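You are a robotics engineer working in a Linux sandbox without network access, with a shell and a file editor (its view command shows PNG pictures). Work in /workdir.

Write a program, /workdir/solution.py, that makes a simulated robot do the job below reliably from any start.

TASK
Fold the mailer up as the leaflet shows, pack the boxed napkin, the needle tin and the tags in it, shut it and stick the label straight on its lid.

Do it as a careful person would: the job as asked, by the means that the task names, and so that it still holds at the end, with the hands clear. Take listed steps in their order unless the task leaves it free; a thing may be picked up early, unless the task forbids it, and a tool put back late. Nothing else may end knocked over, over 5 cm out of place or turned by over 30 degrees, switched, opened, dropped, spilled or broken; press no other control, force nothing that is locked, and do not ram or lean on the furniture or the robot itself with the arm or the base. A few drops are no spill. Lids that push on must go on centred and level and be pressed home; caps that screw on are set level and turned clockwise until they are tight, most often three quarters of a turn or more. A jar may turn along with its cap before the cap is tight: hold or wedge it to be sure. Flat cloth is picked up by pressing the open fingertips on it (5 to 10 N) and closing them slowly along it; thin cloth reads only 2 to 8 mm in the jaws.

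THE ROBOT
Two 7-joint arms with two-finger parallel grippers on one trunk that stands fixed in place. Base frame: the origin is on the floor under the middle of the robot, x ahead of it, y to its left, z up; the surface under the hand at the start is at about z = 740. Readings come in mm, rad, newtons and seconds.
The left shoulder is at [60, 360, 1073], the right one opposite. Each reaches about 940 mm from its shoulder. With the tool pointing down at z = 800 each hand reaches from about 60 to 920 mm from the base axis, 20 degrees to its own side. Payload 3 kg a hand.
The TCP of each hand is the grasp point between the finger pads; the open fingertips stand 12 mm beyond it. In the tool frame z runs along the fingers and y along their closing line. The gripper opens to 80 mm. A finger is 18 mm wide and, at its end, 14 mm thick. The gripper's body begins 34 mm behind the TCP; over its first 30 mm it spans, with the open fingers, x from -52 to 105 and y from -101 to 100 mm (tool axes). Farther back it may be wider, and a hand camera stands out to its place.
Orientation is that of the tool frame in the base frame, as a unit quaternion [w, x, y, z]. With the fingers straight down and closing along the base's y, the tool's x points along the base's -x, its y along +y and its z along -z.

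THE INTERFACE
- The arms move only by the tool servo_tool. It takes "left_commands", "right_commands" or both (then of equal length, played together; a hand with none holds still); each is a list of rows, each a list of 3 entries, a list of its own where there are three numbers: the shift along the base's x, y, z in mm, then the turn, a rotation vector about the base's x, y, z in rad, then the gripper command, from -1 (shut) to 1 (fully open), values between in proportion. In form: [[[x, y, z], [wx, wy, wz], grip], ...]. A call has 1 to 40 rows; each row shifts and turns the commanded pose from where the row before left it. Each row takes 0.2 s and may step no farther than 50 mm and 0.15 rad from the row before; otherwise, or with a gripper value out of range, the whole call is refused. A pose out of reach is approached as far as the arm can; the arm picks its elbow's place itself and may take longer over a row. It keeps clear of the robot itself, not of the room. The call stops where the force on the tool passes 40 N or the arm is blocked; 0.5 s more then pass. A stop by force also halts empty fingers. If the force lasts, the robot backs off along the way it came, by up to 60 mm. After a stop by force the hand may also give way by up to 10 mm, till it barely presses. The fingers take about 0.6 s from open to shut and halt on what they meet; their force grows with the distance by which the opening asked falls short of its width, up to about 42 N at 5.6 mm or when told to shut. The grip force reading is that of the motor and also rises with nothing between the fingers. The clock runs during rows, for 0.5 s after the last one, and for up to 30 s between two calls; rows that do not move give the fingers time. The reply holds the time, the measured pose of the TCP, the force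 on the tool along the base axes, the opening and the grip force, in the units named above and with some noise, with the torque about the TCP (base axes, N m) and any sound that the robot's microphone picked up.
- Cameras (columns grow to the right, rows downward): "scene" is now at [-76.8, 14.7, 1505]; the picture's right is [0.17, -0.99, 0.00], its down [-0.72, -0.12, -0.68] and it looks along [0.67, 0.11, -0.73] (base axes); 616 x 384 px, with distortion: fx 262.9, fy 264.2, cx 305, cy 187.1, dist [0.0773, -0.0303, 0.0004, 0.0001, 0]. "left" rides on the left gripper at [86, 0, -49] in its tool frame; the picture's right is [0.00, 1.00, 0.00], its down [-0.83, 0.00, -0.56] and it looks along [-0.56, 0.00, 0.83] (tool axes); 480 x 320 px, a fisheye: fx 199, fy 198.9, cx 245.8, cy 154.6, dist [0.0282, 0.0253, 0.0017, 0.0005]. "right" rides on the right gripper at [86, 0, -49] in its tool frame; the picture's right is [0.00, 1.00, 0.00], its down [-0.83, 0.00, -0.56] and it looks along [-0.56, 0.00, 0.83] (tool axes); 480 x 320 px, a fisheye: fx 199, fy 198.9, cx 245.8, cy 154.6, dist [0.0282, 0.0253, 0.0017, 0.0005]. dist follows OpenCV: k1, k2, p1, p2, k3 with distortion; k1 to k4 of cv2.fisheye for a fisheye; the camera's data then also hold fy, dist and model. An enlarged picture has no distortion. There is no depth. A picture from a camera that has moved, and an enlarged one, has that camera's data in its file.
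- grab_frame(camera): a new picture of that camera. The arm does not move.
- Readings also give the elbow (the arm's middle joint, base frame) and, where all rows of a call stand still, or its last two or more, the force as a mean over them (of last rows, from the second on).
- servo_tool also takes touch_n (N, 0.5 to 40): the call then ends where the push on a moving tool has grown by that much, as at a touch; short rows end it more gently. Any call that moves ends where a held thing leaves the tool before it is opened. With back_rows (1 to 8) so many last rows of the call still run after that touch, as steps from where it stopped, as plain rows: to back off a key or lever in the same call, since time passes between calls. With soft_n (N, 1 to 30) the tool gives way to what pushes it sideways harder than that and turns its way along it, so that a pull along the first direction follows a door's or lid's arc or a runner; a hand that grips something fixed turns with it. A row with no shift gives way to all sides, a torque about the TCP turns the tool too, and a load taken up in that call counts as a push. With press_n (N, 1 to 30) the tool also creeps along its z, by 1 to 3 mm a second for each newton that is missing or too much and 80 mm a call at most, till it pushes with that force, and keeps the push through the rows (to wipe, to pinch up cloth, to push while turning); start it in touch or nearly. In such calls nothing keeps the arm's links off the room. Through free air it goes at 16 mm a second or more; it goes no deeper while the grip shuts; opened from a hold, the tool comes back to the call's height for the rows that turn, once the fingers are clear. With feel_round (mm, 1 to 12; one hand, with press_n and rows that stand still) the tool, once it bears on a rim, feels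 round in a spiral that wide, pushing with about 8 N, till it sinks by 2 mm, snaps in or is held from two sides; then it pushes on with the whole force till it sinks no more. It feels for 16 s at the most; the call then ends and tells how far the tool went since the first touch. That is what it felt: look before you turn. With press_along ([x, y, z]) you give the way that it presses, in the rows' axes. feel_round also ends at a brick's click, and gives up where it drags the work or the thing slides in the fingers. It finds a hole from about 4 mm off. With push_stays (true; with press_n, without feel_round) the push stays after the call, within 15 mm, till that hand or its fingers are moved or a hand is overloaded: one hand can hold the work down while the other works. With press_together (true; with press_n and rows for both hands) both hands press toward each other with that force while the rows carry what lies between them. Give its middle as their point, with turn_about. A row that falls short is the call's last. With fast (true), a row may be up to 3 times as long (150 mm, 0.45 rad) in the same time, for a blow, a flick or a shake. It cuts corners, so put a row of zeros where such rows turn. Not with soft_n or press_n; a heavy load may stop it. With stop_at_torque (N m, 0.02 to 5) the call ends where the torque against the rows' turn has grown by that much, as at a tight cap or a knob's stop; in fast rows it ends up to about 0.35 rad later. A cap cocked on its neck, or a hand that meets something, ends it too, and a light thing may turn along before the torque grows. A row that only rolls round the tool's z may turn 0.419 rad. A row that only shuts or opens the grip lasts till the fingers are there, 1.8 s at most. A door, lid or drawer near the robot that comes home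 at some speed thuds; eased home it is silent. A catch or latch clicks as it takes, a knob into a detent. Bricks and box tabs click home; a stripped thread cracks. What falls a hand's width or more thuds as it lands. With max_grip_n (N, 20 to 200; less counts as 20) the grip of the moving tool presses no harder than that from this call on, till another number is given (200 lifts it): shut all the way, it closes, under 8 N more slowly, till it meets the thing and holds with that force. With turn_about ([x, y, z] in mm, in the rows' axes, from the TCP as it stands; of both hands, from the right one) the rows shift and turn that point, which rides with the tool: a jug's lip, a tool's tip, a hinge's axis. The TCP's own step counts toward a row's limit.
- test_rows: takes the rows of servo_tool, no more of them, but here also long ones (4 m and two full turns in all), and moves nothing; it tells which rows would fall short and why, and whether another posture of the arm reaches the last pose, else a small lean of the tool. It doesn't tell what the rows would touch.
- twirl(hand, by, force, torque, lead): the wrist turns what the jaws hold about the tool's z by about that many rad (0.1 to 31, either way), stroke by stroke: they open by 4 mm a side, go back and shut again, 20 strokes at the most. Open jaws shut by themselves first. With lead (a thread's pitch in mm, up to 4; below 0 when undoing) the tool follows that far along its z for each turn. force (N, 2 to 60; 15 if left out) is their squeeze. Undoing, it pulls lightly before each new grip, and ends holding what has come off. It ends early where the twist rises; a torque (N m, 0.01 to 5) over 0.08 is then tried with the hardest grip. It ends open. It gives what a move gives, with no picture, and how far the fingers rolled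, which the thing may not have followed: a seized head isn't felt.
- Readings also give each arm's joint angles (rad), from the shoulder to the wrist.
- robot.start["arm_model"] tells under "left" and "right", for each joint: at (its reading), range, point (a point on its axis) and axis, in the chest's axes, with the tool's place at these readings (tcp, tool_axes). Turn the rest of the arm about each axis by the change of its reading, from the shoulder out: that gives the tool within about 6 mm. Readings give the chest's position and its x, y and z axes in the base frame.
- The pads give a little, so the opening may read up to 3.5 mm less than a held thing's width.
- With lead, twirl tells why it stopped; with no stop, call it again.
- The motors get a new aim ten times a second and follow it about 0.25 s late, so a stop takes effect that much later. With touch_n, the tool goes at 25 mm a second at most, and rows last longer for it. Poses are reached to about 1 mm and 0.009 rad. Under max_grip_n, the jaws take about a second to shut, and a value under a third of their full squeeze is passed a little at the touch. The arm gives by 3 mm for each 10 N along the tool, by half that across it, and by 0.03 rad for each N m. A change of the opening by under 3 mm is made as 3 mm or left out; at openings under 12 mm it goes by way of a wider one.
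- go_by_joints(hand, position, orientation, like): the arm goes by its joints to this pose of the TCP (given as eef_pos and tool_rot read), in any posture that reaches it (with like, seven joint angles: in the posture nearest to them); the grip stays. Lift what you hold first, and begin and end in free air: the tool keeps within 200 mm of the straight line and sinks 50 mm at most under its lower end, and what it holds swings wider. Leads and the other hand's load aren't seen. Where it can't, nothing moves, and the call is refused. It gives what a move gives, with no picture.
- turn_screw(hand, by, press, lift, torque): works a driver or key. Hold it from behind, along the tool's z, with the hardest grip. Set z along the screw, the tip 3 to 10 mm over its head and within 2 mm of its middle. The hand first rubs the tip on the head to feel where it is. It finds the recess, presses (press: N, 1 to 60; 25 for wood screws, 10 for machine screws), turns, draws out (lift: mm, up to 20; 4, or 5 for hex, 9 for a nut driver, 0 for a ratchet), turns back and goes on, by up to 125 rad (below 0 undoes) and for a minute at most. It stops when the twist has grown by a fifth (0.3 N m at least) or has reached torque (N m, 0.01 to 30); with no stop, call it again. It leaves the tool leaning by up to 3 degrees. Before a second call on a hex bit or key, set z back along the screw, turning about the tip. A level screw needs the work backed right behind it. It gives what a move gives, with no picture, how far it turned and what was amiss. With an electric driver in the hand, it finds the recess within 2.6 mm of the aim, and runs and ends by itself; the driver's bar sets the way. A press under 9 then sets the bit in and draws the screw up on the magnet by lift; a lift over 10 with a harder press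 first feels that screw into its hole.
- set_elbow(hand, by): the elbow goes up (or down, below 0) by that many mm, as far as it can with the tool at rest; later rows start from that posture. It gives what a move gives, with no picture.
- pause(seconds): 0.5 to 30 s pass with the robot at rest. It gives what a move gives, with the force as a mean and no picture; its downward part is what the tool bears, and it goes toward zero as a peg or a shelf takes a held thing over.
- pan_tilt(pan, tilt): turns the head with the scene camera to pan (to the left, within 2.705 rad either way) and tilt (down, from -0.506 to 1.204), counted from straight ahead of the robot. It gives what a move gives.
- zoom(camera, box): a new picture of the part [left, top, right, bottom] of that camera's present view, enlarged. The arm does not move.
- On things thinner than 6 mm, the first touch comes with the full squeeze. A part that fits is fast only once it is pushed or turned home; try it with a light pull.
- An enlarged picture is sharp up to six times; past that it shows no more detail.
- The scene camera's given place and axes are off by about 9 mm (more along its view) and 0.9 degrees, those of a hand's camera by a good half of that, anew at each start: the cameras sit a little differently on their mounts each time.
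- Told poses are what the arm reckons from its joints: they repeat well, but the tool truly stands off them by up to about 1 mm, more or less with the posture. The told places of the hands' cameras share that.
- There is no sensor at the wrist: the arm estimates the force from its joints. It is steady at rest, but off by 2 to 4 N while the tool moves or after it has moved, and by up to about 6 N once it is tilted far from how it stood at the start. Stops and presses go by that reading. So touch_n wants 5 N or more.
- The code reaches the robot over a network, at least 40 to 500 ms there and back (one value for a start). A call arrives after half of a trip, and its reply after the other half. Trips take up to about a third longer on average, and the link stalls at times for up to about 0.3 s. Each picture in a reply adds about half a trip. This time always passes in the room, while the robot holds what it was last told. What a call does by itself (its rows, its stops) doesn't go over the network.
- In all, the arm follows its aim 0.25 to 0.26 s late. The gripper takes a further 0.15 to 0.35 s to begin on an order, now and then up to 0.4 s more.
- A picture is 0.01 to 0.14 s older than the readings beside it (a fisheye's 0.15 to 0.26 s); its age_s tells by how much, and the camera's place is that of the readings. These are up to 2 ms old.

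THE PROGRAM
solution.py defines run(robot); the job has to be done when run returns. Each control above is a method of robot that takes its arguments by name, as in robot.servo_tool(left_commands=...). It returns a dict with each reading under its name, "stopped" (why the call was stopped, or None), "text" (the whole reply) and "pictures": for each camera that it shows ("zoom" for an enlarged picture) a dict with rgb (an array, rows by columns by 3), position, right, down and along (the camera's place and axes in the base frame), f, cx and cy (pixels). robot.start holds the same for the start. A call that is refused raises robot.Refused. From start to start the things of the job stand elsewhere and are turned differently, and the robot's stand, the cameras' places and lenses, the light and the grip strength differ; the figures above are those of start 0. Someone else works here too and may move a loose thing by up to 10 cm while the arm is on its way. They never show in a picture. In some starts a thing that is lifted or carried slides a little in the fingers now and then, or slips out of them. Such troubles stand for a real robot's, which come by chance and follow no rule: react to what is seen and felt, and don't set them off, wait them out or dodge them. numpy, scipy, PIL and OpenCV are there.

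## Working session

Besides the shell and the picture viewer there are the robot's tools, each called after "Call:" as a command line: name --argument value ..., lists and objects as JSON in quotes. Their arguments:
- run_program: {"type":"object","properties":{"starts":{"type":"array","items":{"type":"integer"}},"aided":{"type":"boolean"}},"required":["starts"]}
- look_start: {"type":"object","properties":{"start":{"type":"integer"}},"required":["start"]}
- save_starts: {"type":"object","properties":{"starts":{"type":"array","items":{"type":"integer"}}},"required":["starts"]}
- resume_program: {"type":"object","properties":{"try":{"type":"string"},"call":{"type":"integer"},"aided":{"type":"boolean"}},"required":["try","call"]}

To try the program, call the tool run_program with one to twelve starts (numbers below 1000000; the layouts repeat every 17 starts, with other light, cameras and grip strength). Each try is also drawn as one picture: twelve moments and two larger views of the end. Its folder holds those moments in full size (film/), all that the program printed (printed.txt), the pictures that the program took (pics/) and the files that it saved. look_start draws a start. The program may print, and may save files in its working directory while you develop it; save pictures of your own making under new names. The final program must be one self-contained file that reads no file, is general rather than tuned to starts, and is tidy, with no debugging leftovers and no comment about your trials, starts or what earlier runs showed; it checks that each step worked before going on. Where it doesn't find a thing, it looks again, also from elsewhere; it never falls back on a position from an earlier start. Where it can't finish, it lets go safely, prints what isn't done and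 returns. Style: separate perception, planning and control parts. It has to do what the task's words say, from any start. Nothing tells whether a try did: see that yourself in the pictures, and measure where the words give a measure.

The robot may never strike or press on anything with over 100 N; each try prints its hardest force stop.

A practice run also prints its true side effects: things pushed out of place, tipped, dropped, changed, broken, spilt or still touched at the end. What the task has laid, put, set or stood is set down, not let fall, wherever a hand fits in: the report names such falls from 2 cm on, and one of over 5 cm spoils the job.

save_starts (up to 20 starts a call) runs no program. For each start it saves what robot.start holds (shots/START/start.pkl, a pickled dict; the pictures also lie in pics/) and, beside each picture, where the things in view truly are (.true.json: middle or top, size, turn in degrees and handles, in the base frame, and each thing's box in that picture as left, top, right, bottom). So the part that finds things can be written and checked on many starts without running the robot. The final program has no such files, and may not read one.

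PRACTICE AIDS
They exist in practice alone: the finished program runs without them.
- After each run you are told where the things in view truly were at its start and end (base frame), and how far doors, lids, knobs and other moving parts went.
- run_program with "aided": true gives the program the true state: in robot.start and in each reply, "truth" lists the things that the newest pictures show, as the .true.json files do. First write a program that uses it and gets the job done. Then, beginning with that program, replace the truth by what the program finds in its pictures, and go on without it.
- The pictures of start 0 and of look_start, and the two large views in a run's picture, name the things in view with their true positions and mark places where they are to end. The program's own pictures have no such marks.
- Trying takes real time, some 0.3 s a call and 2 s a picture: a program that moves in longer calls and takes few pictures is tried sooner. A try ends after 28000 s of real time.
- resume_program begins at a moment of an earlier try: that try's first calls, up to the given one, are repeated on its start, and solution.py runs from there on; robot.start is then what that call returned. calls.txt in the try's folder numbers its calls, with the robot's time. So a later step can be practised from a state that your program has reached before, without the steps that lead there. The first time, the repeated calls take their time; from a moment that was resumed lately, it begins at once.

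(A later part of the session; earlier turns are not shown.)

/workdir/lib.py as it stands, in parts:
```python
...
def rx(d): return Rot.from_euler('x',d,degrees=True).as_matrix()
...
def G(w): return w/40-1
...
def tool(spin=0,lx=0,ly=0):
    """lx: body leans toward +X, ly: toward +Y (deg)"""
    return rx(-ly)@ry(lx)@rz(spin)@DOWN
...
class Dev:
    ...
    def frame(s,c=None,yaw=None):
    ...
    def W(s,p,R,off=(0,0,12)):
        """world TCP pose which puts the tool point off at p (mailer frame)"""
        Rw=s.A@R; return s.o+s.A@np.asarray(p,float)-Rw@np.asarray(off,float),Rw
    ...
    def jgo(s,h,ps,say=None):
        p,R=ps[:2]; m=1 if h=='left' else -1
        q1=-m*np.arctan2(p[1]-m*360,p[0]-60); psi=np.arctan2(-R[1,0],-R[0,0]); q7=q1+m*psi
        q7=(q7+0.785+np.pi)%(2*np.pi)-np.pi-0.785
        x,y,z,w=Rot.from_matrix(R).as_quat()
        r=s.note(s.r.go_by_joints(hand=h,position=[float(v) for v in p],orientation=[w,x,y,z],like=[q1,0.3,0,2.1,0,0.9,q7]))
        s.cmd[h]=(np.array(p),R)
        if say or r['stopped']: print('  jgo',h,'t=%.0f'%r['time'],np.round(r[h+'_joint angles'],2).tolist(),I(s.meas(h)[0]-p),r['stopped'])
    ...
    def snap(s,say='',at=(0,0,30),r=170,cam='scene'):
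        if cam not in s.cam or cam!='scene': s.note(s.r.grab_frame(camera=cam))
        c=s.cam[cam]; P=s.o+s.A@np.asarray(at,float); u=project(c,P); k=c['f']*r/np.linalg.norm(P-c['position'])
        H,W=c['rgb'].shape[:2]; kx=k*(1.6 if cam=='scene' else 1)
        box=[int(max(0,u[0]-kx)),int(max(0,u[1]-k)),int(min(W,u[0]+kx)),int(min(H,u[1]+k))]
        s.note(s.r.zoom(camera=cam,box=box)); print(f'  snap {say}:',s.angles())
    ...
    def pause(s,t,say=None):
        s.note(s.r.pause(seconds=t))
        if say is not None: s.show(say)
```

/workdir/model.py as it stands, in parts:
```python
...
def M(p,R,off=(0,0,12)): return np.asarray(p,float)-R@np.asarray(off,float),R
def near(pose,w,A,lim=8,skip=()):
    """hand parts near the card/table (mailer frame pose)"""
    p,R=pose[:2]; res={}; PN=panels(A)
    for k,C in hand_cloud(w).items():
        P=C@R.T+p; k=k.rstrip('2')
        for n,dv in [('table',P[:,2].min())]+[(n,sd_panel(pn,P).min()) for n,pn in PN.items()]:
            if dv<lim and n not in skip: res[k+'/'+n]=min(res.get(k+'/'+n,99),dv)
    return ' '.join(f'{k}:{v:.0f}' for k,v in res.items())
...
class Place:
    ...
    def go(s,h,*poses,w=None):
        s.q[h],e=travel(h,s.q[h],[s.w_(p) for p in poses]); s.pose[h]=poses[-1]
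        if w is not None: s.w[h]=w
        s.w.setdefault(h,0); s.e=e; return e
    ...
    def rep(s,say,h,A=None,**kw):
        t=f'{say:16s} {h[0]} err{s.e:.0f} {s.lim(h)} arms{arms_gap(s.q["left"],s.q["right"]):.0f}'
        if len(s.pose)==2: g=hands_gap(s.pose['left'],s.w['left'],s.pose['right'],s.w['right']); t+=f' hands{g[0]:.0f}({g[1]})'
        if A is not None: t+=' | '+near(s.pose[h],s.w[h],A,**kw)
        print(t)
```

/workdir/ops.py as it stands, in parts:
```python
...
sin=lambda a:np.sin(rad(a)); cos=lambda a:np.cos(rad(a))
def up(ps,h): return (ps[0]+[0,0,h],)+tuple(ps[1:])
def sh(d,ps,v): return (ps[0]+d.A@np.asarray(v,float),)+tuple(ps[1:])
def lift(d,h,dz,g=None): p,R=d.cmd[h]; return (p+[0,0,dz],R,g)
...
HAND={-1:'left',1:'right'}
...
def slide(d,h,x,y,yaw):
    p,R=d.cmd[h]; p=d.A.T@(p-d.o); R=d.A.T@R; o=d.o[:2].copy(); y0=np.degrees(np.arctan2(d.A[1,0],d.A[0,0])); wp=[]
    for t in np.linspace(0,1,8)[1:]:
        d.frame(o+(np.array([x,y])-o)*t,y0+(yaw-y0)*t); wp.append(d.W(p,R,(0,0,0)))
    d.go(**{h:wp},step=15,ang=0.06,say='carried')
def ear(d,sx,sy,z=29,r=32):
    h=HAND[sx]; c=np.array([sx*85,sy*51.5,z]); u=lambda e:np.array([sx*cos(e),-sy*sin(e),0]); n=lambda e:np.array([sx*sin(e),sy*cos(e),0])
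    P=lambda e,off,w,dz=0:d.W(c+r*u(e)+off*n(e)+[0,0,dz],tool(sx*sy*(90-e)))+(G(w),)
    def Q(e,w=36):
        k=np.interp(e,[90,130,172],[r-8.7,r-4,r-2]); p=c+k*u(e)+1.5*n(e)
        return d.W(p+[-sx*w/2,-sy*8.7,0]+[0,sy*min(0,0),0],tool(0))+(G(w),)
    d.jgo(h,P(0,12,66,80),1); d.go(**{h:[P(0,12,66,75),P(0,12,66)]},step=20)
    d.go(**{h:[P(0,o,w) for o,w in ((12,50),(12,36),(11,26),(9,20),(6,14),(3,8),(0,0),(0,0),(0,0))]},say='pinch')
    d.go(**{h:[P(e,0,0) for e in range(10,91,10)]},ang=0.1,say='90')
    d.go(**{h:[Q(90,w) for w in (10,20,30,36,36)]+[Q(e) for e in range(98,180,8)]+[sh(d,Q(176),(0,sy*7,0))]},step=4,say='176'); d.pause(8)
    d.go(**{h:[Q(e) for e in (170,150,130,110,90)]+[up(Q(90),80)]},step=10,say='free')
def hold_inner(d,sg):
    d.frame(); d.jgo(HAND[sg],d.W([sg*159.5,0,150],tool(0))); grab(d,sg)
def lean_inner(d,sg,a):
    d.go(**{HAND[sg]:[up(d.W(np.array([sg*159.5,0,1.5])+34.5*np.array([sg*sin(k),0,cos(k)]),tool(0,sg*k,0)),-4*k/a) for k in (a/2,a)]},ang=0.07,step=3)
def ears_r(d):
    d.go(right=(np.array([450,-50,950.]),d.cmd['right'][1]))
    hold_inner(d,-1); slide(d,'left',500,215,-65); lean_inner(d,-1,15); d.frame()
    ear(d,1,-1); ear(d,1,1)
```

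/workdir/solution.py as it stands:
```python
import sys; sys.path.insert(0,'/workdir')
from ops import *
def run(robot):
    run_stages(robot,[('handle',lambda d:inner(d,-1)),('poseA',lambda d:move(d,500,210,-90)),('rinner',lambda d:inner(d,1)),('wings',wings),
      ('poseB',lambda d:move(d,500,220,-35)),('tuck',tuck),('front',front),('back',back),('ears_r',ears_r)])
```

Call:
resume_program --try "054_start13" --call 119 --aided true

```text
start 13: the program ran to its end; ended at 450 s after 23 calls; force stops 0; side effects: mailer left inner is still touched; picture: runs/055_start13/film.png
truly, at the start (base frame, mm): mailer middle [556.0, 215.0, 741.0], turned -70.0 degrees; boxed napkin middle [547.0, -271.0, 754.0], turned -108.0 degrees; mailer inside top [559.0, 216.0, 743.0], turned -70.0 degrees; needle tin middle [488.0, -198.0, 754.0], turned -115.0 degrees; tags middle [455.0, -288.0, 754.0], turned -106.0 degrees; label middle [636.0, -304.0, 821.0], turned -110.0 degrees; label feeder middle [679.0, -319.0, 783.0], turned -110.0 degrees; mailer back wall middle [635.0, 243.0, 741.0], turned to -0.0 degrees (shut 90.0, open 0.0); order board middle [589.0, -286.0, 743.0], turned -110.0 degrees; mailer right outer wall middle [596.0, 101.0, 741.0], turned to -0.0 degrees (shut 90.0, open 0.0); mailer front wall middle [477.0, 186.0, 741.0], turned to 0.0 degrees (shut 90.0, open 0.0); mailer right back ear middle [669.0, 141.0, 741.0], turned to 0.0 degrees (shut 90.0, open 0.0); mailer right front ear middle [514.0, 86.0, 741.0], turned to -0.0 degrees (shut 90.0, open 0.0); mailer right wall top middle [608.0, 67.0, 741.0], turned to -0.0 degrees (shut 90.0, open 0.0); mailer right inner wall middle [620.0, 34.0, 741.0], turned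 to -0.0 degrees (shut 90.0, open 0.0); mailer left outer wall middle [515.0, 329.0, 741.0], turned to -0.0 degrees (shut 90.0, open 0.0)
truly, at the end (base frame, mm): mailer middle [501.0, 214.0, 742.0], turned -65.0 degrees; boxed napkin middle [547.0, -271.0, 754.0], turned -108.0 degrees; mailer inside top [505.0, 216.0, 744.0], turned -65.0 degrees; label middle [636.0, -304.0, 821.0], turned -110.0 degrees; mailer left inner wall middle [430.0, 367.0, 772.0], turned to 76.7 degrees (shut 90.0, open 0.0); mailer left wall top middle [435.0, 356.0, 741.0], turned to -1.6 degrees (shut 90.0, open 0.0); mailer left outer wall middle [450.0, 324.0, 742.0], turned to -1.3 degrees (shut 90.0, open 0.0); mailer right back ear middle [574.0, 159.0, 779.0], turned to 99.5 degrees (shut 90.0, open 0.0); mailer left back ear middle [520.0, 340.0, 769.0], turned to -20.4 degrees (shut 90.0, open 0.0); mailer left front ear middle [394.0, 280.0, 770.0], turned to -27.0 degrees (shut 90.0, open 0.0); mailer right front ear middle [501.0, 125.0, 777.0], turned to 101.3 degrees (shut 90.0, open 0.0); mailer back wall middle [559.0, 241.0, 772.0], turned to 68.4 degrees (shut 90.0, open 0.0); mailer right lid wing middle [655.0, 192.0, 805.0], turned to 70.0 degrees (shut 90.0, open 0.0); mailer right inner wall middle [569.0, 70.0, 774.0], turned to 90.5 degrees (shut 90.0, open 0.0); mailer right outer wall middle [553.0, 105.0, 742.0], turned to 0.5 degrees (shut 90.0, open 0.0); mailer front wall middle [447.0, 189.0, 773.0], turned to 74.7 degrees (shut 90.0, open 0.0)
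truly, parts that move: mailer back wall turns from 90 (shut) to 0 (open) degrees: -0 at the start, -0 to 151.2 on the way, 68.4 at the end; mailer right outer wall turns from 90 (shut) to 0 (open) degrees: -0 at the start, -0 to 0.8 on the way, 0.5 at the end; mailer front wall turns from 90 (shut) to 0 (open) degrees: 0 at the start, 0 to 154.7 on the way, 74.7 at the end; mailer right back ear turns from 90 (shut) to 0 (open) degrees: 0 at the start, -20.8 to 168.1 on the way, 99.5 at the end; mailer right front ear turns from 90 (shut) to 0 (open) degrees: -0 at the start, -53.8 to 170.7 on the way, 101.3 at the end; mailer right wall top turns from 90 (shut) to 0 (open) degrees: -0 at the start, -0 to 1.2 on the way, 1.1 at the end; mailer right inner wall turns from 90 (shut) to 0 (open) degrees: -0 at the start, -0 to 90.7 on the way, 90.5 at the end; mailer left outer wall turns from 90 (shut) to 0 (open) degrees: -0 at the start, -1.6 to 0.5 on the way, -1.3 at the end
pinch    t=376 | l lag(0,0,0) F(1,0,-2) w3 | B=82 F=92 Lid=-90 Tuck=67 lI=89 lW=90 lbe=-21 lfe=-27 M(1,0,2) y-35 t0
carried  t=379 | l lag(0,0,0) F(0,0,0) w3 | B=81 F=92 Lid=-88 lI=90 lW=90 lbe=-21 lfe=-27 rfe=-27 M(1,0,2) y-65 t0
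  jgo right t=386 [0.98, 0.5, -0.19, 1.96, 0.14, 0.69, 1.84] (-1,0,0) None
pinch    t=391 | r lag(1,-1,0) F(1,-1,2) w3 | lI=76 lT=-2 lbe=-21 lfe=-27 rI=90 rbe=-21 M(0,0,2) y-65 t0
90       t=395 | r lag(0,0,0) F(-2,0,1) w3 | F=90 lI=76 lT=-2 lfe=-27 rI=90 rbe=-21 rfe=90 M(0,0,2) y-65 t0
176      t=402 | r lag(-1,0,1) F(-1,2,1) w36 | B=80 F=71 lI=76 lT=-2 lbe=-21 lfe=-27 rbe=-21 rfe=171 M(0,0,2) y-65 t0
free     t=414 | r lag(1,-1,0) F(-2,1,0) w36 | F=75 lI=76 lT=-2 lbe=-21 lfe=-27 rI=90 rbe=-21 rfe=101 M(0,0,2) y-65 t0
  jgo right t=418 [0.71, 0.83, 0.03, 1.36, -0.03, 0.96, -1.25] (0,0,0) None
pinch    t=423 | r lag(0,0,1) F(-2,1,3) w3 | lI=77 lT=-2 lbe=-21 rI=90 rW=103 rfe=101 M(1,1,2) y-65 t0
90       t=428 | r lag(1,0,0) F(1,1,3) w3 | lI=76 lT=-2 lbe=-21 rI=90 rW=39 rbe=90 rfe=101 M(1,1,1) y-65 t0
176      t=434 | r lag(0,0,0) F(-2,-1,0) w36 | B=68 Lid=-89 lI=77 lO=-2 lT=-2 lbe=-21 lfe=-27 rW=70 rbe=168 rfe=101 M(1,1,2) y-65 t0
free     t=447 | r lag(0,0,0) F(-2,0,0) w36 | B=68 lI=77 lT=-2 lbe=-20 lfe=-27 rI=90 rW=70 rbe=100 rfe=101 M(1,1,2) y-65 t0
== mark ears_r t=448.2 B=68 lI=77 lT=-2 lbe=-20 lfe=-27 rI=90 rW=70 rbe=100 rfe=101 M(1,1,2) y-65 t0
  snap : B=68 F=75 lI=77 lT=-2 lbe=-20 lfe=-27 rI=90 rW=70 rbe=100 rfe=101 M(1,1,2) y-65 t0
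```

View /workdir/runs/055_start13/film.png

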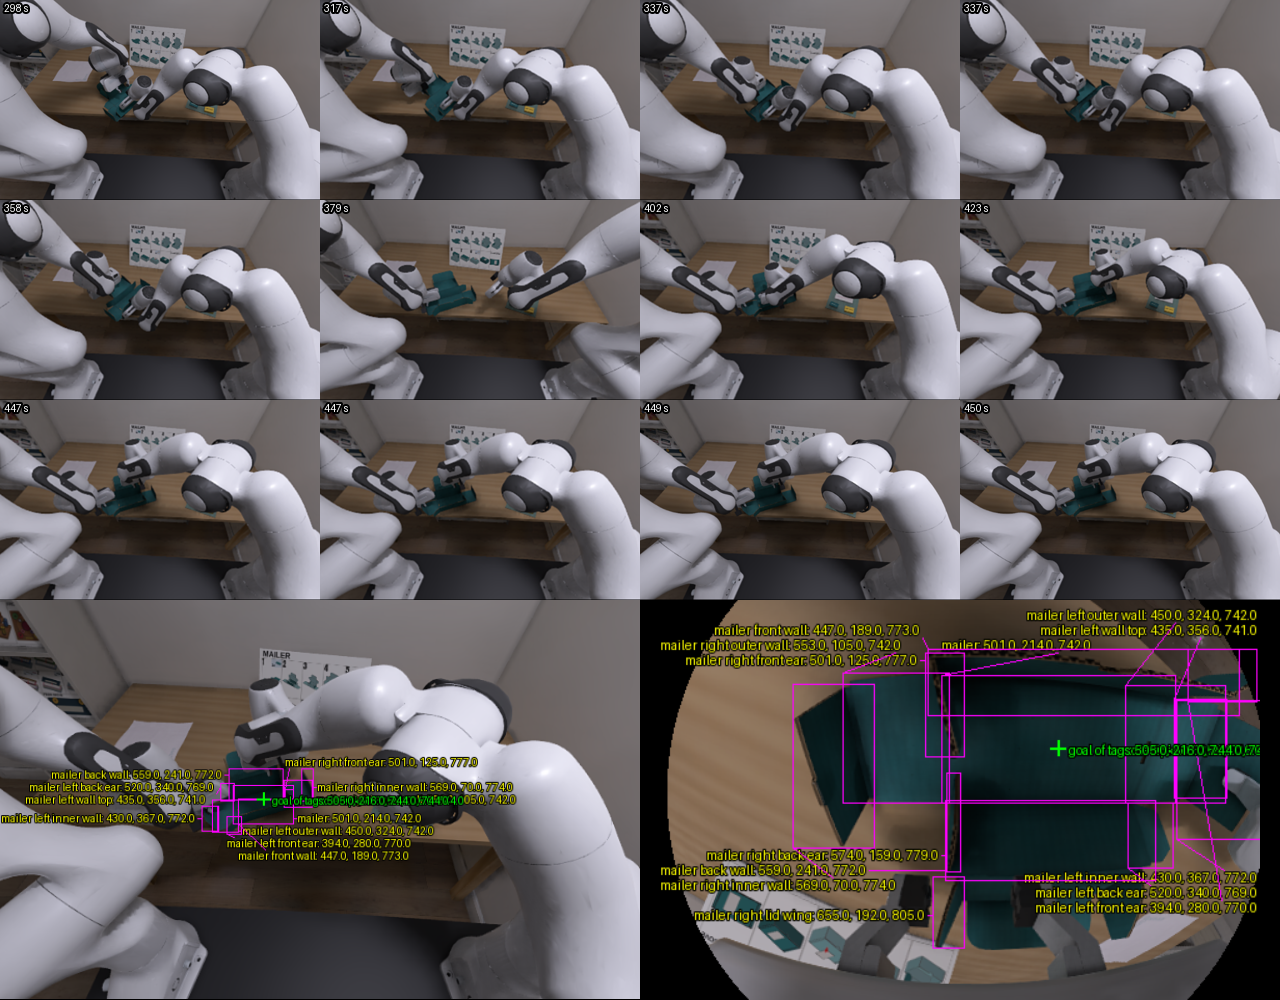

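```bash
cd /workdir && ls runs/055_start13/pics | tail -5; ls runs/055_start13/film; grep pause runs/055_start13/calls.txt | tail -4; cat sheet.py geo.py
```

```text
190_scene.json
190_scene.png
191_zoom.json
191_zoom.png
00_298s.png
01_317s.png
02_337s.png
03_337s.png
04_358s.png
05_379s.png
06_402s.png
07_423s.png
08_447s.png
09_447s.png
10_449s.png
11_450s.png
119 364.2 s pause
131 410.4 s pause
138 442.8 s pause
140 448.2 s pause
import sys, cv2, numpy as np
def sheet(files,out,cols=3,w=480,rot=False,gain=1.0):
    ims=[]
    for f in files:
        im=cv2.imread(f)
        if rot: im=im[::-1,::-1].copy()
        h=int(im.shape[0]*w/im.shape[1]); im=cv2.resize(im,(w,h),interpolation=cv2.INTER_AREA if w<im.shape[1] else cv2.INTER_CUBIC)
        im=np.clip(im*gain,0,255).astype(np.uint8)
        cv2.putText(im,f.split('/')[-1][:-4],(4,14),0,0.45,(0,255,255),1)
        ims.append(im)
    rows=[]
    for i in range(0,len(ims),cols):
        r=ims[i:i+cols]; H=max(x.shape[0] for x in r)
        r=[np.vstack([x,np.zeros((H-x.shape[0],w,3),np.uint8)]) for x in r]
        while len(r)<cols: r.append(np.zeros((H,w,3),np.uint8))
        rows.append(np.hstack(r))
    cv2.imwrite(out,np.vstack(rows))
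if __name__=='__main__':
    import argparse
    a=argparse.ArgumentParser(); a.add_argument('files',nargs='+'); a.add_argument('-o',default='/workdir/view/s.png'); a.add_argument('-c',type=int,default=3); a.add_argument('-w',type=int,default=480); a.add_argument('-r',action='store_true'); a.add_argument('-g',type=float,default=1.0)
    a=a.parse_args(); sheet(a.files,a.o,a.c,a.w,a.r,a.g)
import json, cv2, numpy as np
def load(path):
    c=json.load(open(path[:-4]+'.json')); c['rgb']=cv2.imread(path)[:,:,::-1].copy()
    for k in ('position','right','down','along'): c[k]=np.array(c[k],float)
    return c
def project(c,P):
    d=np.asarray(P,float)-c['position']
    x,y,z=d@c['right'],d@c['down'],d@c['along']
    fy=c.get('fy',c['f'])
    if c.get('model')=='fisheye':
        r=np.hypot(x,y); th=np.arctan2(r,z); k=c['dist']
        td=th*(1+k[0]*th**2+k[1]*th**4+k[2]*th**6+k[3]*th**8); s=td/np.maximum(r,1e-9)
        a,b=x*s,y*s
    else:
        a,b=x/z,y/z
        if c.get('model')=='radial':
            k1,k2,p1,p2,k3=c['dist']; r2=a*a+b*b; m=1+k1*r2+k2*r2**2+k3*r2**3
            a,b=a*m+2*p1*a*b+p2*(r2+2*a*a), b*m+p1*(r2+2*b*b)+2*p2*a*b
    return np.stack([c['f']*a+c['cx'],fy*b+c['cy']],-1)
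def rectify(c,centre,yaw,xr,yr,z,s):
    X,Y=np.meshgrid(np.arange(xr[0],xr[1],1/s),np.arange(yr[1],yr[0],-1/s))
    ca,sa=np.cos(yaw),np.sin(yaw)
    P=np.stack([centre[0]+ca*X-sa*Y,centre[1]+sa*X+ca*Y,np.full_like(X,z)],-1)
    uv=project(c,P).astype(np.float32)
    return cv2.remap(c['rgb'],uv[...,0],uv[...,1],cv2.INTER_CUBIC)
```

```bash
cd /workdir && python3 - <<'E'
s=open('ops.py').read()
i=s.index('def ear(d,sx,sy'); j=s.index('def hold_inner')
s=s[:i]+'''def ear_poses(W,sx,sy,z=33,r=32):
    w=56 if sy>0 else 32
    c=np.array([sx*85,sy*51.5,z]); u=lambda e:np.array([sx*cos(e),-sy*sin(e),0]); n=lambda e:np.array([sx*sin(e),sy*cos(e),0])
    P=lambda e,off=1.5,w=w:W(c+r*u(e)+(off-w/2)*n(e),tool(sx*sy*(90-e)))+(G(w),)
    def Q(e):
        k=np.interp(e,[90,130,172],[r-8.7,r-4,r-2]); p=c+k*u(e)+1.5*n(e)
        return W(p+[-sx*w/2,-sy*8.7,0],tool(0))+(G(w),)
    return P,Q
def ear(d,sx,sy,erect=False):
    h=HAND[sx]; P,Q=ear_poses(d.W,sx,sy)
    d.jgo(h,up(P(0,50,76),90),1); d.go(**{h:[up(P(0,50,76),85),P(0,50,76)]},step=20)
    d.go(**{h:[P(0,40,66),P(0,30,56),P(0,25),P(0,20),P(0)]},step=6,say='0')
    d.go(**{h:[P(e) for e in range(10,91,10)]},ang=0.1,say='90')
    d.go(**{h:[Q(e) for e in range(98,180,8)]+[sh(d,Q(176),(0,sy*7,0))]},step=4,say='176'); d.pause(6)
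    d.go(**{h:[Q(e) for e in (170,150,130,110,90)]},step=10,say='free')
    if erect:
        c=np.array([0,51.5,1.5]); v=np.array([sx*80,-21.5,36])
        E=lambda a,w:d.W(c+rx(a)@v,tool(0,0,8-a*0.6))+(G(w),)
        d.go(**{h:[E(0,40),E(0,20)]+[E(0,0)]*4},step=8,say='pinch'); d.go(**{h:[E(a,0) for a in (7,14,21,27)]},step=3,say='erect'); d.pause(4)
        d.go(**{h:[E(24,0),E(24,30),E(24,30),E(24,30)]},say='open')
    d.go(**{h:lift(d,h,90)},step=20)
'''+s[j:]
i=s.index('def ears_r')
s=s[:i]+'''def let_go(d,h,w=40,dz=110):
    p,R=d.cmd[h]; d.go(**{h:[(p,R,G(w))]*3+[(p-R[:,2]*45,R),(p-R[:,2]*45+[0,0,dz-45],R)]},step=20,say='let go')
def ears_r(d):
    d.go(right=(np.array([450,-50,950.]),d.cmd['right'][1]))
    hold_inner(d,-1); slide(d,'left',500,215,-65); lean_inner(d,-1,12); d.frame()
    ear(d,1,1); ear(d,1,-1); lean_inner(d,-1,-0.1); let_go(d,'left')
def ears_l(d):
    hold_inner(d,1); slide(d,'right',500,230,-105); lean_inner(d,1,12); d.frame()
    ear(d,-1,1,True); ear(d,-1,-1); lean_inner(d,1,-0.1); slide(d,'right',500,215,-90); let_go(d,'right')
'''
s=s.replace("-4*k/a) for k in (a/2,a)]","-4*k/12) for k in (a/2,a)]")
open('ops.py','w').write(s)
t=open('solution.py').read().replace("('ears_r',ears_r)","('ears_r',ears_r),('ears_l',ears_l)"); open('solution.py','w').write(t)
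E
cat > /tmp/c.py <<'E'
from model import *
from ops import *
A=dict(F=90,B=88,Lid=-90,Tuck=67,lW=90,rW=100,lI=77,rI=90,lfe=-27,lbe=-21,rfe=-27,rbe=-21)
for sy in (1,-1):
    P,Q=ear_poses(M,1,sy); k='rbe' if sy>0 else 'rfe'
    for B in (68,82):
        ps=P(0,50,76); print(sy,B,near(ps,76,{**A,'B':B,'F':75}))
    for e in (0,20,40,60,80,90,110,130,150,170):
        A[k]=e; ps=P(e) if e<=90 else Q(e); print(e,near(ps,(ps[2]+1)*40,{**A,'B':88 if e<100 else 75},skip=(k,)))
    A[k]=100
E
PYTHONPATH=. python3 /tmp/c.py
```

```text
Traceback (most recent call last):
  File "/tmp/c.py", line 1, in <module>
    from model import *
  File "/workdir/model.py", line 2, in <module>
    import numpy as np, cv2
ModuleNotFoundError: No module named 'cv2'
```

```bash
cd /workdir && echo $PYTHONPATH; which python3; cp /tmp/c.py ./c.py; python3 c.py
```

```text
/bin/python3
1 68 
1 82 bbox/rW:-1
0 
20 
40 
60 bbox/rW:4
80 bbox/rW:1
90 bbox/rW:0
110 
130 
150 
170 
-1 68 
-1 82 
0 
20 body/rW:-1
40 tip+/rbe:4 fin+/rbe:1 root+/rbe:3 body/rW:7
60 tip+/rbe:5 fin+/rbe:4
80 
90 
110 
130 
150 
170 tip+/F:5 fin+/F:4 root+/F:3 tip-/F:5 fin-/F:4 root-/F:3
```

```bash
cd /workdir && python3 - <<'E'
s=open('ops.py').read()
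s=s.replace("def ear_poses(W,sx,sy,z=33,r=32):\n    w=56 if sy>0 else 32","def ear_poses(W,sx,sy,z=38,r=32):\n    w=62 if sy>0 else 32")
s=s.replace("P=lambda e,off=1.5,w=w:","P=lambda e,off=1.5,w=w if sy>0 else 16:")
s=s.replace("d.go(**{h:[P(0,40,66),P(0,30,56),P(0,25),P(0,20),P(0)]},step=6,say='0')","d.go(**{h:[P(0,o,w) for o,w in ((42,68),(34,62),(26,62 if sy>0 else 46),(18,62 if sy>0 else 32))]+[P(0,10),P(0)]},step=5,say='0')")
s=s.replace("d.go(**{h:[Q(e) for e in range(98,180,8)]","d.go(**{h:[Q(90)]*2+[Q(e) for e in range(98,180,8)]")
open('ops.py','w').write(s)
E
python3 c.py
```

```text
1 68 
1 82 bbox/rW:1
0 
20 
40 
60 bbox/rW:8
80 bbox/rW:1
90 bbox/rW:2
110 
130 
150 
170 
-1 68 
-1 82 
0 
20 body/rW:5
40 body/rW:7
60 fin+/rbe:8
80 
90 
110 
130 
150 
170 tip+/F:5 fin+/F:4 root+/F:3 tip-/F:5 fin-/F:4 root-/F:3
```

Call:
resume_program --try "054_start13" --call 119 --aided true

```text
start 13: the program ran to its end; ended at 540 s after 56 calls; force stops 0; side effects: none; picture: runs/056_start13/film.png
truly, at the start (base frame, mm): mailer middle [556.0, 215.0, 741.0], turned -70.0 degrees; boxed napkin middle [547.0, -271.0, 754.0], turned -108.0 degrees; mailer inside top [559.0, 216.0, 743.0], turned -70.0 degrees; needle tin middle [488.0, -198.0, 754.0], turned -115.0 degrees; tags middle [455.0, -288.0, 754.0], turned -106.0 degrees; label middle [636.0, -304.0, 821.0], turned -110.0 degrees; label feeder middle [679.0, -319.0, 783.0], turned -110.0 degrees; mailer back wall middle [635.0, 243.0, 741.0], turned to -0.0 degrees (shut 90.0, open 0.0); order board middle [589.0, -286.0, 743.0], turned -110.0 degrees; mailer right outer wall middle [596.0, 101.0, 741.0], turned to -0.0 degrees (shut 90.0, open 0.0); mailer front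 wall middle [477.0, 186.0, 741.0], turned to 0.0 degrees (shut 90.0, open 0.0); mailer right back ear middle [669.0, 141.0, 741.0], turned to 0.0 degrees (shut 90.0, open 0.0); mailer right front ear middle [514.0, 86.0, 741.0], turned to -0.0 degrees (shut 90.0, open 0.0); mailer right wall top middle [608.0, 67.0, 741.0], turned to -0.0 degrees (shut 90.0, open 0.0); mailer right inner wall middle [620.0, 34.0, 741.0], turned to -0.0 degrees (shut 90.0, open 0.0); mailer left outer wall middle [515.0, 329.0, 741.0], turned to -0.0 degrees (shut 90.0, open 0.0)
truly, at the end (base frame, mm): mailer middle [500.0, 216.0, 741.0], turned -90.0 degrees; boxed napkin middle [547.0, -271.0, 754.0], turned -108.0 degrees; mailer inside top [504.0, 216.0, 743.0], turned -90.0 degrees; needle tin middle [488.0, -198.0, 754.0], turned -115.0 degrees; tags middle [455.0, -288.0, 754.0], turned -106.0 degrees; label middle [636.0, -304.0, 821.0], turned -110.0 degrees; mailer left front ear middle [462.0, 298.0, 777.0], turned to 94.8 degrees (shut 90.0, open 0.0); mailer left back ear middle [534.0, 301.0, 776.0], turned to 90.1 degrees (shut 90.0, open 0.0); mailer right inner wall middle [501.0, 55.0, 773.0], turned to 89.6 degrees (shut 90.0, open 0.0); mailer left lid wing middle [613.0, 293.0, 825.0], turned to 90.2 degrees (shut 90.0, open 0.0); mailer left inner wall middle [500.0, 376.0, 773.0], turned to 89.7 degrees (shut 90.0, open 0.0); mailer left outer wall middle [500.0, 337.0, 742.0], turned to 0.0 degrees (shut 90.0, open 0.0); mailer right front ear middle [463.0, 133.0, 777.0], turned to 95.4 degrees (shut 90.0, open 0.0); mailer right back ear middle [534.0, 132.0, 776.0], turned to 93.5 degrees (shut 90.0, open 0.0); mailer back wall middle [557.0, 216.0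, 774.0], turned to 81.1 degrees (shut 90.0, open 0.0); mailer front wall middle [440.0, 215.0, 773.0], turned to 74.5 degrees (shut 90.0, open 0.0)
truly, parts that move: mailer back wall turns from 90 (shut) to 0 (open) degrees: -0 at the start, -0 to 91.5 on the way, 81.1 at the end; mailer right outer wall turns from 90 (shut) to 0 (open) degrees: -0 at the start, -0 to 0.8 on the way, 0.1 at the end; mailer front wall turns from 90 (shut) to 0 (open) degrees: 0 at the start, 0 to 92.6 on the way, 74.5 at the end; mailer right back ear turns from 90 (shut) to 0 (open) degrees: 0 at the start, -20.8 to 159.6 on the way, 93.5 at the end; mailer right front ear turns from 90 (shut) to 0 (open) degrees: -0 at the start, -27.1 to 162.8 on the way, 95.4 at the end; mailer right wall top turns from 90 (shut) to 0 (open) degrees: -0 at the start, -1.5 to 1.3 on the way, 0.2 at the end; mailer right inner wall turns from 90 (shut) to 0 (open) degrees: -0 at the start, -0 to 90.5 on the way, 89.6 at the end; mailer left outer wall turns from 90 (shut) to 0 (open) degrees: -0 at the start, -2.7 to 0.1 on the way, 0 at the end
,0,0) F(-1,0,1) w16 | F=93 lI=80 lT=-2 lbe=-18 lfe=-27 rI=90 rbe=94 rfe=88 M(-1,4,2) y-64 t0
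176      t=429 | r lag(0,-1,0) F(-2,1,2) w32 | B=74 F=67 lI=80 lT=-2 lbe=-18 lfe=-27 rbe=94 rfe=163 M(0,1,2) y-65 t0
free     t=438 | r lag(1,-1,0) F(-2,0,1) w32 | F=74 lI=80 lT=-2 lbe=-18 lfe=-27 rI=90 rbe=94 rfe=96 M(-1,0,2) y-65 t0
let go   t=446 | l lag(0,0,0) F(0,1,0) w40 | B=74 F=74 lI=90 lbe=-18 lfe=-27 rI=90 rbe=94 rfe=96 M(1,1,1) y-65 t0
== mark ears_r t=447.2 B=74 F=74 lI=90 lbe=-18 lfe=-27 rI=90 rbe=94 rfe=96 M(1,1,1) y-65 t0
pinch    t=453 | r lag(0,0,0) F(-1,1,-1) w3 | lI=90 lbe=-18 lfe=-27 rI=89 rW=97 rbe=94 rfe=96 M(-1,0,2) y-65 t0
carried  t=457 | r lag(0,0,0) F(-2,-1,0) w3 | B=74 F=77 lI=90 lfe=-28 rI=89 rW=97 rbe=94 rfe=96 M(-1,1,2) y-105 t0
  jgo left t=462 [-0.24, 0.27, 0.29, 2.28, -0.13, 0.61, -1.68] (0,0,0) None
0        t=467 | l lag(0,0,0) F(0,1,1) w62 | lI=90 lfe=-27 rI=79 rbe=94 rfe=96 M(0,0,2) y-105 t0
90       t=472 | l lag(0,-1,0) F(-2,-1,-1) w62 | B=92 F=77 lW=90 lbe=90 rI=79 rbe=94 rfe=96 M(0,-1,2) y-104 t0
176      t=477 | l lag(0,0,0) F(-2,0,2) w62 | B=58 F=77 Lid=-86 lW=90 lbe=153 rI=79 rbe=94 rfe=96 M(0,0,2) y-105 t0
free     t=486 | l lag(1,0,0) F(2,2,-2) w62 | B=66 F=77 lbe=90 lfe=-27 rI=79 rbe=94 rfe=95 M(0,0,2) y-105 t0
pinch    t=490 | l lag(-2,0,1) F(-5,-1,0) w3 | B=67 lI=90 lbe=92 rI=80 rbe=94 rfe=95 M(2,1,2) y-105 t0
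erect    t=492 | l lag(-2,2,6) F(-5,4,9) w3 | B=84 lI=90 lbe=91 lfe=-27 rI=80 rT=-2 rbe=94 M(2,-1,2) y-105 t0
open     t=499 | l lag(0,0,0) F(0,2,0) w30 | B=83 lI=90 lbe=90 lfe=-27 rI=80 rbe=94 M(2,0,2) y-105 t0
  jgo left t=504 [0.18, -0.03, -0.19, 2.7, -0.01, 0.47, 1.33] (0,0,0) None
0        t=509 | l lag(0,0,0) F(1,-1,0) w16 | lI=90 lbe=90 lfe=-4 rI=79 rbe=94 rfe=95 M(2,1,2) y-105 t0
90       t=514 | l lag(0,0,0) F(-3,1,0) w16 | F=92 lI=90 lbe=90 lfe=88 rI=79 rbe=94 rfe=95 M(1,1,2) y-105 t0
176      t=519 | l lag(1,0,0) F(0,2,2) w32 | B=82 F=66 lbe=90 lfe=160 rI=79 rbe=94 rfe=95 M(1,-1,2) y-105 t0
free     t=528 | l lag(1,0,0) F(2,0,1) w32 | F=74 lI=90 lbe=90 lfe=95 rI=79 rbe=94 rfe=95 M(1,-1,2) y-105 t0
carried  t=534 | r lag(1,0,0) F(-2,-1,1) w3 | lI=90 lW=90 lbe=90 lfe=95 rI=90 rbe=94 rfe=95 M(0,1,2) y-90 t0
let go   t=538 | r lag(1,0,0) F(-2,0,0) w40 | B=81 F=74 lI=90 lW=90 lbe=90 lfe=95 rI=90 rbe=94 rfe=95 M(-1,0,1) y-90 t0
== mark ears_l t=539.1 B=81 F=74 lI=90 lW=90 lbe=90 lfe=95 rI=90 rbe=94 rfe=95 M(-1,0,1) y-90 t0
  snap : B=81 F=74 lI=90 lW=90 lbe=90 lfe=95 rI=90 rbe=94 rfe=95 M(-1,0,1) y-90 t0
```

```bash
cd /workdir && grep pause runs/056_start13/calls.txt | tail -3 && cat >> ops.py <<'E'
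def side_poses(W,sg,Y=10):
    corner=lambda a:np.array([88.2+72.1*cos(a),1.5+72.1*sin(a)])
    def pinch(a,lean,w=0,k=36):
        u,z=corner(a)+k*np.array([-sin(lean),cos(lean)]); return W([sg*u,Y,z],tool(0,-sg*lean,0))+(G(w),)
    def outer(u,z,lean,w):
        """outer finger's pad edge at (u,z)"""
        return W([sg*u,Y,z],tool(0,sg*lean,0),(0,-sg*w/2,12))+(G(w),)
    def sweep(a,lean,off=0,w=80,deep=10):
        u,z=corner(a)+1.5*np.array([cos(a)+sin(a),sin(a)-cos(a)])+[off,0]-deep*np.array([sin(lean),cos(lean)]); return outer(u,z,lean,w)
    return pinch,outer,sweep
def front_hold(W,sg,w=0,lean=28,z=42,a=90,X=50): return W(np.array([0,-51.5,1.5])+rx(a-90).T@np.array([-sg*X,0,z-1.5]),rx(a-90).T@tool(sg*90,-sg*lean,0))+(G(w),)
E
cat > c.py <<'E'
from model import *
from ops import *
import sys
for sg,yaw,hs,lean,X in ((1,-90,1,28,50),(1,-90,-1,10,62),(-1,-90,1,28,50),(-1,-90,-1,10,62)):
    h,o=HAND[sg],HAND[-sg]; k=h[0]; print('side',sg,yaw,hs,lean)
    A=dict(F=90,B=82,Lid=-90,Tuck=67,lW=90,rW=100,lI=90,rI=90,lfe=92,lbe=92,rfe=92,rbe=92)
    if sg<0: A.update(rO=90,rT=90)
    pl=Place(500,215,yaw); pinch,outer,sweep=side_poses(M,sg)
    H=M([-sg*X,-51.5,42],tool(hs*sg*90,-sg*lean,0)); pl.go(o,M([-sg*X,-51.5,200],tool(0)),H,w=3); pl.go(h,pinch(0,0),w=3); pl.rep('hold',o,A,skip=('F',))
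    for a,l in ((55,22),(28,38)):
        pl.go(h,pinch(a,l)); pl.rep(f'pinch{a}',h,{**A,k+'O':a,k+'I':90+l-a},skip=(k+'I',))
    for a,l in ((30,32),(60,32),(90,30)):
        pl.go(h,sweep(a,l),w=80); pl.rep(f'sweep{a}',h,{**A,k+'O':a,k+'I':86},skip=(k+'O',k+'T'))
    for z,l,w in ((58,30,45),(45,15,45),(26,0,45),(23,0,10)):
        pl.go(h,outer(90,z,l,w),w=w); pl.rep(f'down{z}',h,{**A,k+'O':90,k+'I':90,k+'T':90},skip=(k+'O',k+'I'))
E
python3 c.py
```

```text
159 496.9 s pause
167 525.8 s pause
173 539.1 s pause
side 1 -90 1 28
hold             l err0 j4:0.43 arms109 hands44(cam/body2) | 
pinch55          r err0 j2:0.98 arms47 hands17(cam/body2) | 
pinch28          r err0 j2:0.78 arms12 hands7(cam/wrist) | 
sweep30          r err0 j6:0.66 arms137 hands41(cam/body) | tip-/rI:1 body/rI:2
sweep60          r err0 j6:0.72 arms113 hands29(cam/body) | tip-/rI:1
sweep90          r err0 j6:0.79 arms74 hands17(cam/body2) | tip-/rbe:7 tip-/rI:0
down58           r err0 j6:0.75 arms93 hands19(cam/body2) | tip-/rbe:5 tip-/rT:6
down45           r err0 j6:0.98 arms65 hands17(cam/body2) | tip-/rfe:8 tip-/rbe:5 tip-/rT:7
down26           r err0 j2:0.92 arms28 hands11(cam/wrist) | tip-/rfe:8 tip-/rbe:5 body/rbe:7 body/rT:4
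down23           r err0 j2:0.94 arms40 hands17(cam/body2) | tip+/rfe:6 tip+/rbe:2 fin+/rbe:8 tip-/rfe:8 tip-/rbe:5 body/rbe:5 body/rT:1
side 1 -90 -1 10
hold             l err0 j4:0.35 arms63 hands79(bbox/body2) | fin+/lfe:7 root+/lfe:7
pinch55          r err0 j2:0.98 arms5 hands16(bbox/body2) | 
pinch28          r err0 j2:0.78 arms-5 hands9(wrist/wrist) | 
sweep30          r err0 j6:0.66 arms64 hands78(bbox/body) | tip-/rI:1 body/rI:2
sweep60          r err0 j6:0.72 arms33 hands60(bbox/body) | tip-/rI:1
sweep90          r err0 j6:0.79 arms0 hands30(wrist/body) | tip-/rbe:7 tip-/rI:0
down58           r err0 j6:0.75 arms17 hands39(bbox/body) | tip-/rbe:5 tip-/rT:6
down45           r err0 j6:0.98 arms3 hands16(bbox/body2) | tip-/rfe:8 tip-/rbe:5 tip-/rT:7
down26           r err0 j2:0.92 arms23 hands10(body2/body2) | tip-/rfe:8 tip-/rbe:5 body/rbe:7 body/rT:4
down23           r err0 j2:0.94 arms29 hands12(bbox/body2) | tip+/rfe:6 tip+/rbe:2 fin+/rbe:8 tip-/rfe:8 tip-/rbe:5 body/rbe:5 body/rT:1
side -1 -90 1 28
hold             r err0 j7:0.24 arms109 hands44(body2/cam) | root+/rT:5 root+/rI:5 body/rO:5 body/rT:5
pinch55          l err0 j4:0.54 arms47 hands17(body2/cam) | 
pinch28          l err0 j4:0.63 arms12 hands7(wrist/cam) | 
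sweep30          l err0 j4:0.58 arms137 hands41(body/cam) | tip+/lI:1 body/lI:2
sweep60          l err0 j4:0.56 arms113 hands29(body/cam) | tip+/lI:1
sweep90          l err0 j4:0.54 arms74 hands18(body2/cam) | tip+/lbe:7 tip+/lI:0
down58           l err0 j4:0.55 arms93 hands18(body2/cam) | tip+/lbe:5 tip+/lT:6
down45           l err0 j4:0.51 arms65 hands17(body2/cam) | tip+/lfe:8 tip+/lbe:5 tip+/lT:7
down26           l err0 j4:0.52 arms28 hands12(wrist/cam) | tip+/lfe:8 tip+/lbe:5 body/lbe:7 body/lT:4
down23           l err0 j4:0.52 arms40 hands17(body2/cam) | tip+/lfe:8 tip+/lbe:5 tip-/lfe:6 tip-/lbe:2 fin-/lbe:8 body/lbe:5 body/lT:1
side -1 -90 -1 10
hold             r err0 j2:0.97 arms109 hands79(body2/bbox) | tip-/rI:6 fin-/rfe:7 fin-/rT:5 fin-/rI:3 root-/rfe:7 root-/rT:4 root-/rI:3
pinch55          l err0 j4:0.54 arms29 hands16(body2/bbox) | 
pinch28          l err0 j4:0.63 arms4 hands8(wrist/wrist) | 
sweep30          l err0 j4:0.58 arms110 hands78(body/bbox) | tip+/lI:1 body/lI:2
sweep60          l err0 j4:0.56 arms81 hands60(body/bbox) | tip+/lI:1
sweep90          l err0 j4:0.54 arms41 hands30(body/wrist) | tip+/lbe:7 tip+/lI:0
down58           l err0 j4:0.55 arms62 hands39(body/bbox) | tip+/lbe:5 tip+/lT:6
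down45           l err0 j4:0.51 arms44 hands16(body2/bbox) | tip+/lfe:8 tip+/lbe:5 tip+/lT:7
down26           l err0 j4:0.52 arms30 hands10(body2/body2) | tip+/lfe:8 tip+/lbe:5 body/lbe:7 body/lT:4
down23           l err0 j4:0.52 arms45 hands12(body2/bbox) | tip+/lfe:8 tip+/lbe:5 tip-/lfe:6 tip-/lbe:2 fin-/lbe:8 body/lbe:5 body/lT:1
```

```bash
cd /workdir && python3 - <<'E'
s=open('ops.py').read()
i=s.index('def side_poses')
s=s[:i]+'''def side_poses(W,sg,Y=6):
    corner=lambda a:np.array([88.2+72.1*cos(a),1.5+72.1*sin(a)])
    def pinch(a,lean,w=0,k=36):
        u,z=corner(a)+k*np.array([-sin(lean),cos(lean)]); return W([sg*u,22,z],tool(0,-sg*lean,0))+(G(w),)
    def outer(u,z,lean,w):
        """outer finger's pad edge at (u,z)"""
        return W([sg*u,Y,z],tool(0,sg*lean,0),(0,-sg*w/2,12))+(G(w),)
    def sweep(a,lean,off=0,w=80,deep=10):
        u,z=corner(a)+1.5*np.array([cos(a)+sin(a),sin(a)-cos(a)])+[off,0]-deep*np.array([sin(lean),cos(lean)]); return outer(u,z,lean,w)
    return pinch,outer,sweep
def front_hold(W,sg,w=0,lean=34,z=46,a=90,X=64,back=0):
    Q=rx(90-a); R=Q@tool(sg*90,-sg*lean,0); return W(np.array([0,-51.5,1.5])+Q@np.array([-sg*X,0,z-1.5])-back*R[:,2],R)+(G(w),)
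def side(d,sg):
    d.frame(); h,o=HAND[sg],HAND[-sg]; pinch,outer,sweep=side_poses(d.W,sg); H=lambda **k:front_hold(d.W,sg,**k)
    d.jgo(h,up(pinch(0,0,50),100),1); d.jgo(o,H(w=50,a=82,back=90),1)
    d.go(**{o:[H(w=50,a=82,back=80),H(w=50,a=82)],h:[up(pinch(0,0,50),90),pinch(0,0,50)]},step=20)
    d.go(**{h:[pinch(0,0)]*4},say='pinch')
    d.go(**{o:[H(w=30,a=84),H(w=20,a=86),H(w=10,a=88)]+[H(a=91)]*3+[up(H(a=91),-3)]},step=2,say='hold')
    d.go(**{h:[pinch(a,a*0.4) for a in range(8,57,8)]},step=4,say='up'); d.pause(3)
    d.go(**{h:[pinch(42,32),pinch(29,38)]},step=5,ang=0.06,say='lean')
    d.go(**{h:[pinch(29,38,30)]*3+[pinch(29,30,30,90)]},step=15,say='off')
    d.go(**{h:[up(sweep(30,10,25),75),up(sweep(30,32,25),40),sweep(30,32,25)]},step=20,say='behind'); d.snap()
    d.go(**{h:[sweep(a,np.interp(a,[30,90],[32,30])) for a in range(30,91,10)]},step=5,say='swept')
    d.go(**{h:[outer(89.5,58,30,w) for w in (70,60,50,45,45)]+[outer(89.5,46,15,45)]},step=4,ang=0.06,say='over')
    d.go(**{h:[outer(89.5,28,0,45)]},step=3,ang=0.06,say='down'); d.snap()
    d.go(**{h:[outer(89.5,28,0,w) for w in np.linspace(45,20,9)]},say='20')
    d.go(**{h:[outer(89.5,28,0,w) for w in np.linspace(20,6,6)]+[outer(89.5,28,0,6)]*3},say='shut')
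    d.go(**{h:[outer(89.5,18,0,6)]},step=1,say='press')
    d.go(**{h:[outer(89.5,25,0,6)]+[outer(89.5+k,25,0,6+2*k) for k in (5,10,10,10)]+[outer(100,110,0,26)]},step=15,say='free')
    let_go(d,o)
'''
open('ops.py','w').write(s)
t=open('solution.py').read().replace("('ears_l',ears_l)","('ears_l',ears_l),('side_r',lambda d:side(d,1))"); open('solution.py','w').write(t)
E
```

```text
(no output)
```

Call:
resume_program --try "056_start13" --call 173 --aided true

```text
start 13: the program ran to its end; ended at 562 s after 10 calls; force stops 0; side effects: mailer front is still touched; mailer left front ear is still touched; mailer right inner is still touched; picture: runs/057_start13/film.png
truly, at the start (base frame, mm): mailer middle [556.0, 215.0, 741.0], turned -70.0 degrees; boxed napkin middle [547.0, -271.0, 754.0], turned -108.0 degrees; mailer inside top [559.0, 216.0, 743.0], turned -70.0 degrees; needle tin middle [488.0, -198.0, 754.0], turned -115.0 degrees; tags middle [455.0, -288.0, 754.0], turned -106.0 degrees; label middle [636.0, -304.0, 821.0], turned -110.0 degrees; label feeder middle [679.0, -319.0, 783.0], turned -110.0 degrees; mailer back wall middle [635.0, 243.0, 741.0], turned to -0.0 degrees (shut 90.0, open 0.0); order board middle [589.0, -286.0, 743.0], turned -110.0 degrees; mailer right outer wall middle [596.0, 101.0, 741.0], turned to -0.0 degrees (shut 90.0, open 0.0); mailer front wall middle [477.0, 186.0, 741.0], turned to 0.0 degrees (shut 90.0, open 0.0); mailer right back ear middle [669.0, 141.0, 741.0], turned to 0.0 degrees (shut 90.0, open 0.0); mailer right front ear middle [514.0, 86.0, 741.0], turned to -0.0 degrees (shut 90.0, open 0.0); mailer right wall top middle [608.0, 67.0, 741.0], turned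 to -0.0 degrees (shut 90.0, open 0.0); mailer right inner wall middle [620.0, 34.0, 741.0], turned to -0.0 degrees (shut 90.0, open 0.0); mailer left outer wall middle [515.0, 329.0, 741.0], turned to -0.0 degrees (shut 90.0, open 0.0)
truly, at the end (base frame, mm): mailer middle [500.0, 216.0, 742.0], turned -89.0 degrees; boxed napkin middle [547.0, -271.0, 754.0], turned -108.0 degrees; mailer inside top [504.0, 216.0, 743.0], turned -89.0 degrees; needle tin middle [488.0, -198.0, 754.0], turned -115.0 degrees; tags middle [455.0, -288.0, 754.0], turned -106.0 degrees; label middle [636.0, -304.0, 821.0], turned -110.0 degrees; mailer left front ear middle [451.0, 278.0, 772.0], turned to 172.0 degrees (shut 90.0, open 0.0); mailer right inner wall middle [501.0, 94.0, 823.0], turned to 70.7 degrees (shut 90.0, open 0.0); mailer right wall top middle [501.0, 82.0, 792.0], turned to -0.2 degrees (shut 90.0, open 0.0); mailer right back ear middle [536.0, 133.0, 776.0], turned to 93.5 degrees (shut 90.0, open 0.0); mailer front wall middle [449.0, 216.0, 774.0], turned to 91.3 degrees (shut 90.0, open 0.0); mailer right outer wall middle [501.0, 106.0, 766.0], turned to 47.5 degrees (shut 90.0, open 0.0); mailer left back ear middle [534.0, 302.0, 776.0], turned to 90.0 degrees (shut 90.0, open 0.0); mailer left outer wall middle [498.0, 337.0, 742.0], turned to 1.0 degrees (shut 90.0, open 0.0); mailer right front ear middle [472.0, 133.0, 772.0], turned to 95.3 degrees (shut 90.0, open 0.0); mailer right lid wing middle [616.0, 143.0, 823.0], turned to 96.7 degrees (shut 90.0, open 0.0)
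truly, parts that move: mailer back wall turns from 90 (shut) to 0 (open) degrees: -0 at the start, -0 to 91.5 on the way, 79 at the end; mailer right outer wall turns from 90 (shut) to 0 (open) degrees: -0 at the start, -0 to 54.6 on the way, 47.5 at the end; mailer front wall turns from 90 (shut) to 0 (open) degrees: 0 at the start, 0 to 92.6 on the way, 91.3 at the end; mailer right back ear turns from 90 (shut) to 0 (open) degrees: 0 at the start, -20.8 to 159.6 on the way, 93.5 at the end; mailer right front ear turns from 90 (shut) to 0 (open) degrees: -0 at the start, -27.1 to 162.8 on the way, 95.3 at the end; mailer right wall top turns from 90 (shut) to 0 (open) degrees: -0 at the start, -1.5 to 1.3 on the way, -0.2 at the end; mailer right inner wall turns from 90 (shut) to 0 (open) degrees: -0 at the start, -0 to 90.5 on the way, 70.7 at the end; mailer left outer wall turns from 90 (shut) to 0 (open) degrees: -0 at the start, -2.7 to 1.1 on the way, 1 at the end
  jgo right t=540 [0.8, 0.45, -0.07, 1.94, 0.04, 0.75, 0.7] (0,0,0) None
  jgo left t=543 [0.73, -0.07, -0.82, 2.77, 1.07, 0.64, 0.49] (0,0,0) None
pinch    t=548 | r lag(0,0,0) F(-2,-1,2) w3 | F=83 lI=90 lbe=90 lfe=138 rI=90 rbe=94 rfe=95 M(0,-1,2) y-89 t0
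hold     t=550 | l lag(0,1,3) F(2,-1,9) w7 | F=92 lI=90 lbe=90 lfe=172 rI=90 rbe=94 rfe=95 M(0,-1,2) y-89 t0
up       t=556 | r lag(0,0,-1) F(0,0,1) w3 | F=91 lbe=90 lfe=172 rI=58 rO=54 rW=97 rbe=94 rfe=95 M(0,0,2) y-89 t0
    ! ['right hand OOR: row 3 (row 3: the arm would meet the other arm; short by 3.0 mm and 0.035 rad)']
lean     t=561 | r lag(0,0,0) F(-1,-1,1) w3 | F=91 lbe=90 lfe=172 rI=71 rO=47 rW=97 rbe=94 rfe=95 M(0,0,2) y-89 t0
ABORT    t=561 | l lag(0,1,2) F(2,0,5) w7 | r lag(0,0,0) F(-1,-1,1) w3 | F=91 lbe=90 lfe=172 rI=71 rO=47 rW=97 rbe=94 rfe=95 M(0,0,2) y-89 t0
  snap : B=79 F=91 lI=90 lbe=90 lfe=172 rI=71 rO=48 rW=97 rbe=94 rfe=95 M(0,0,2) y-89 t0
```

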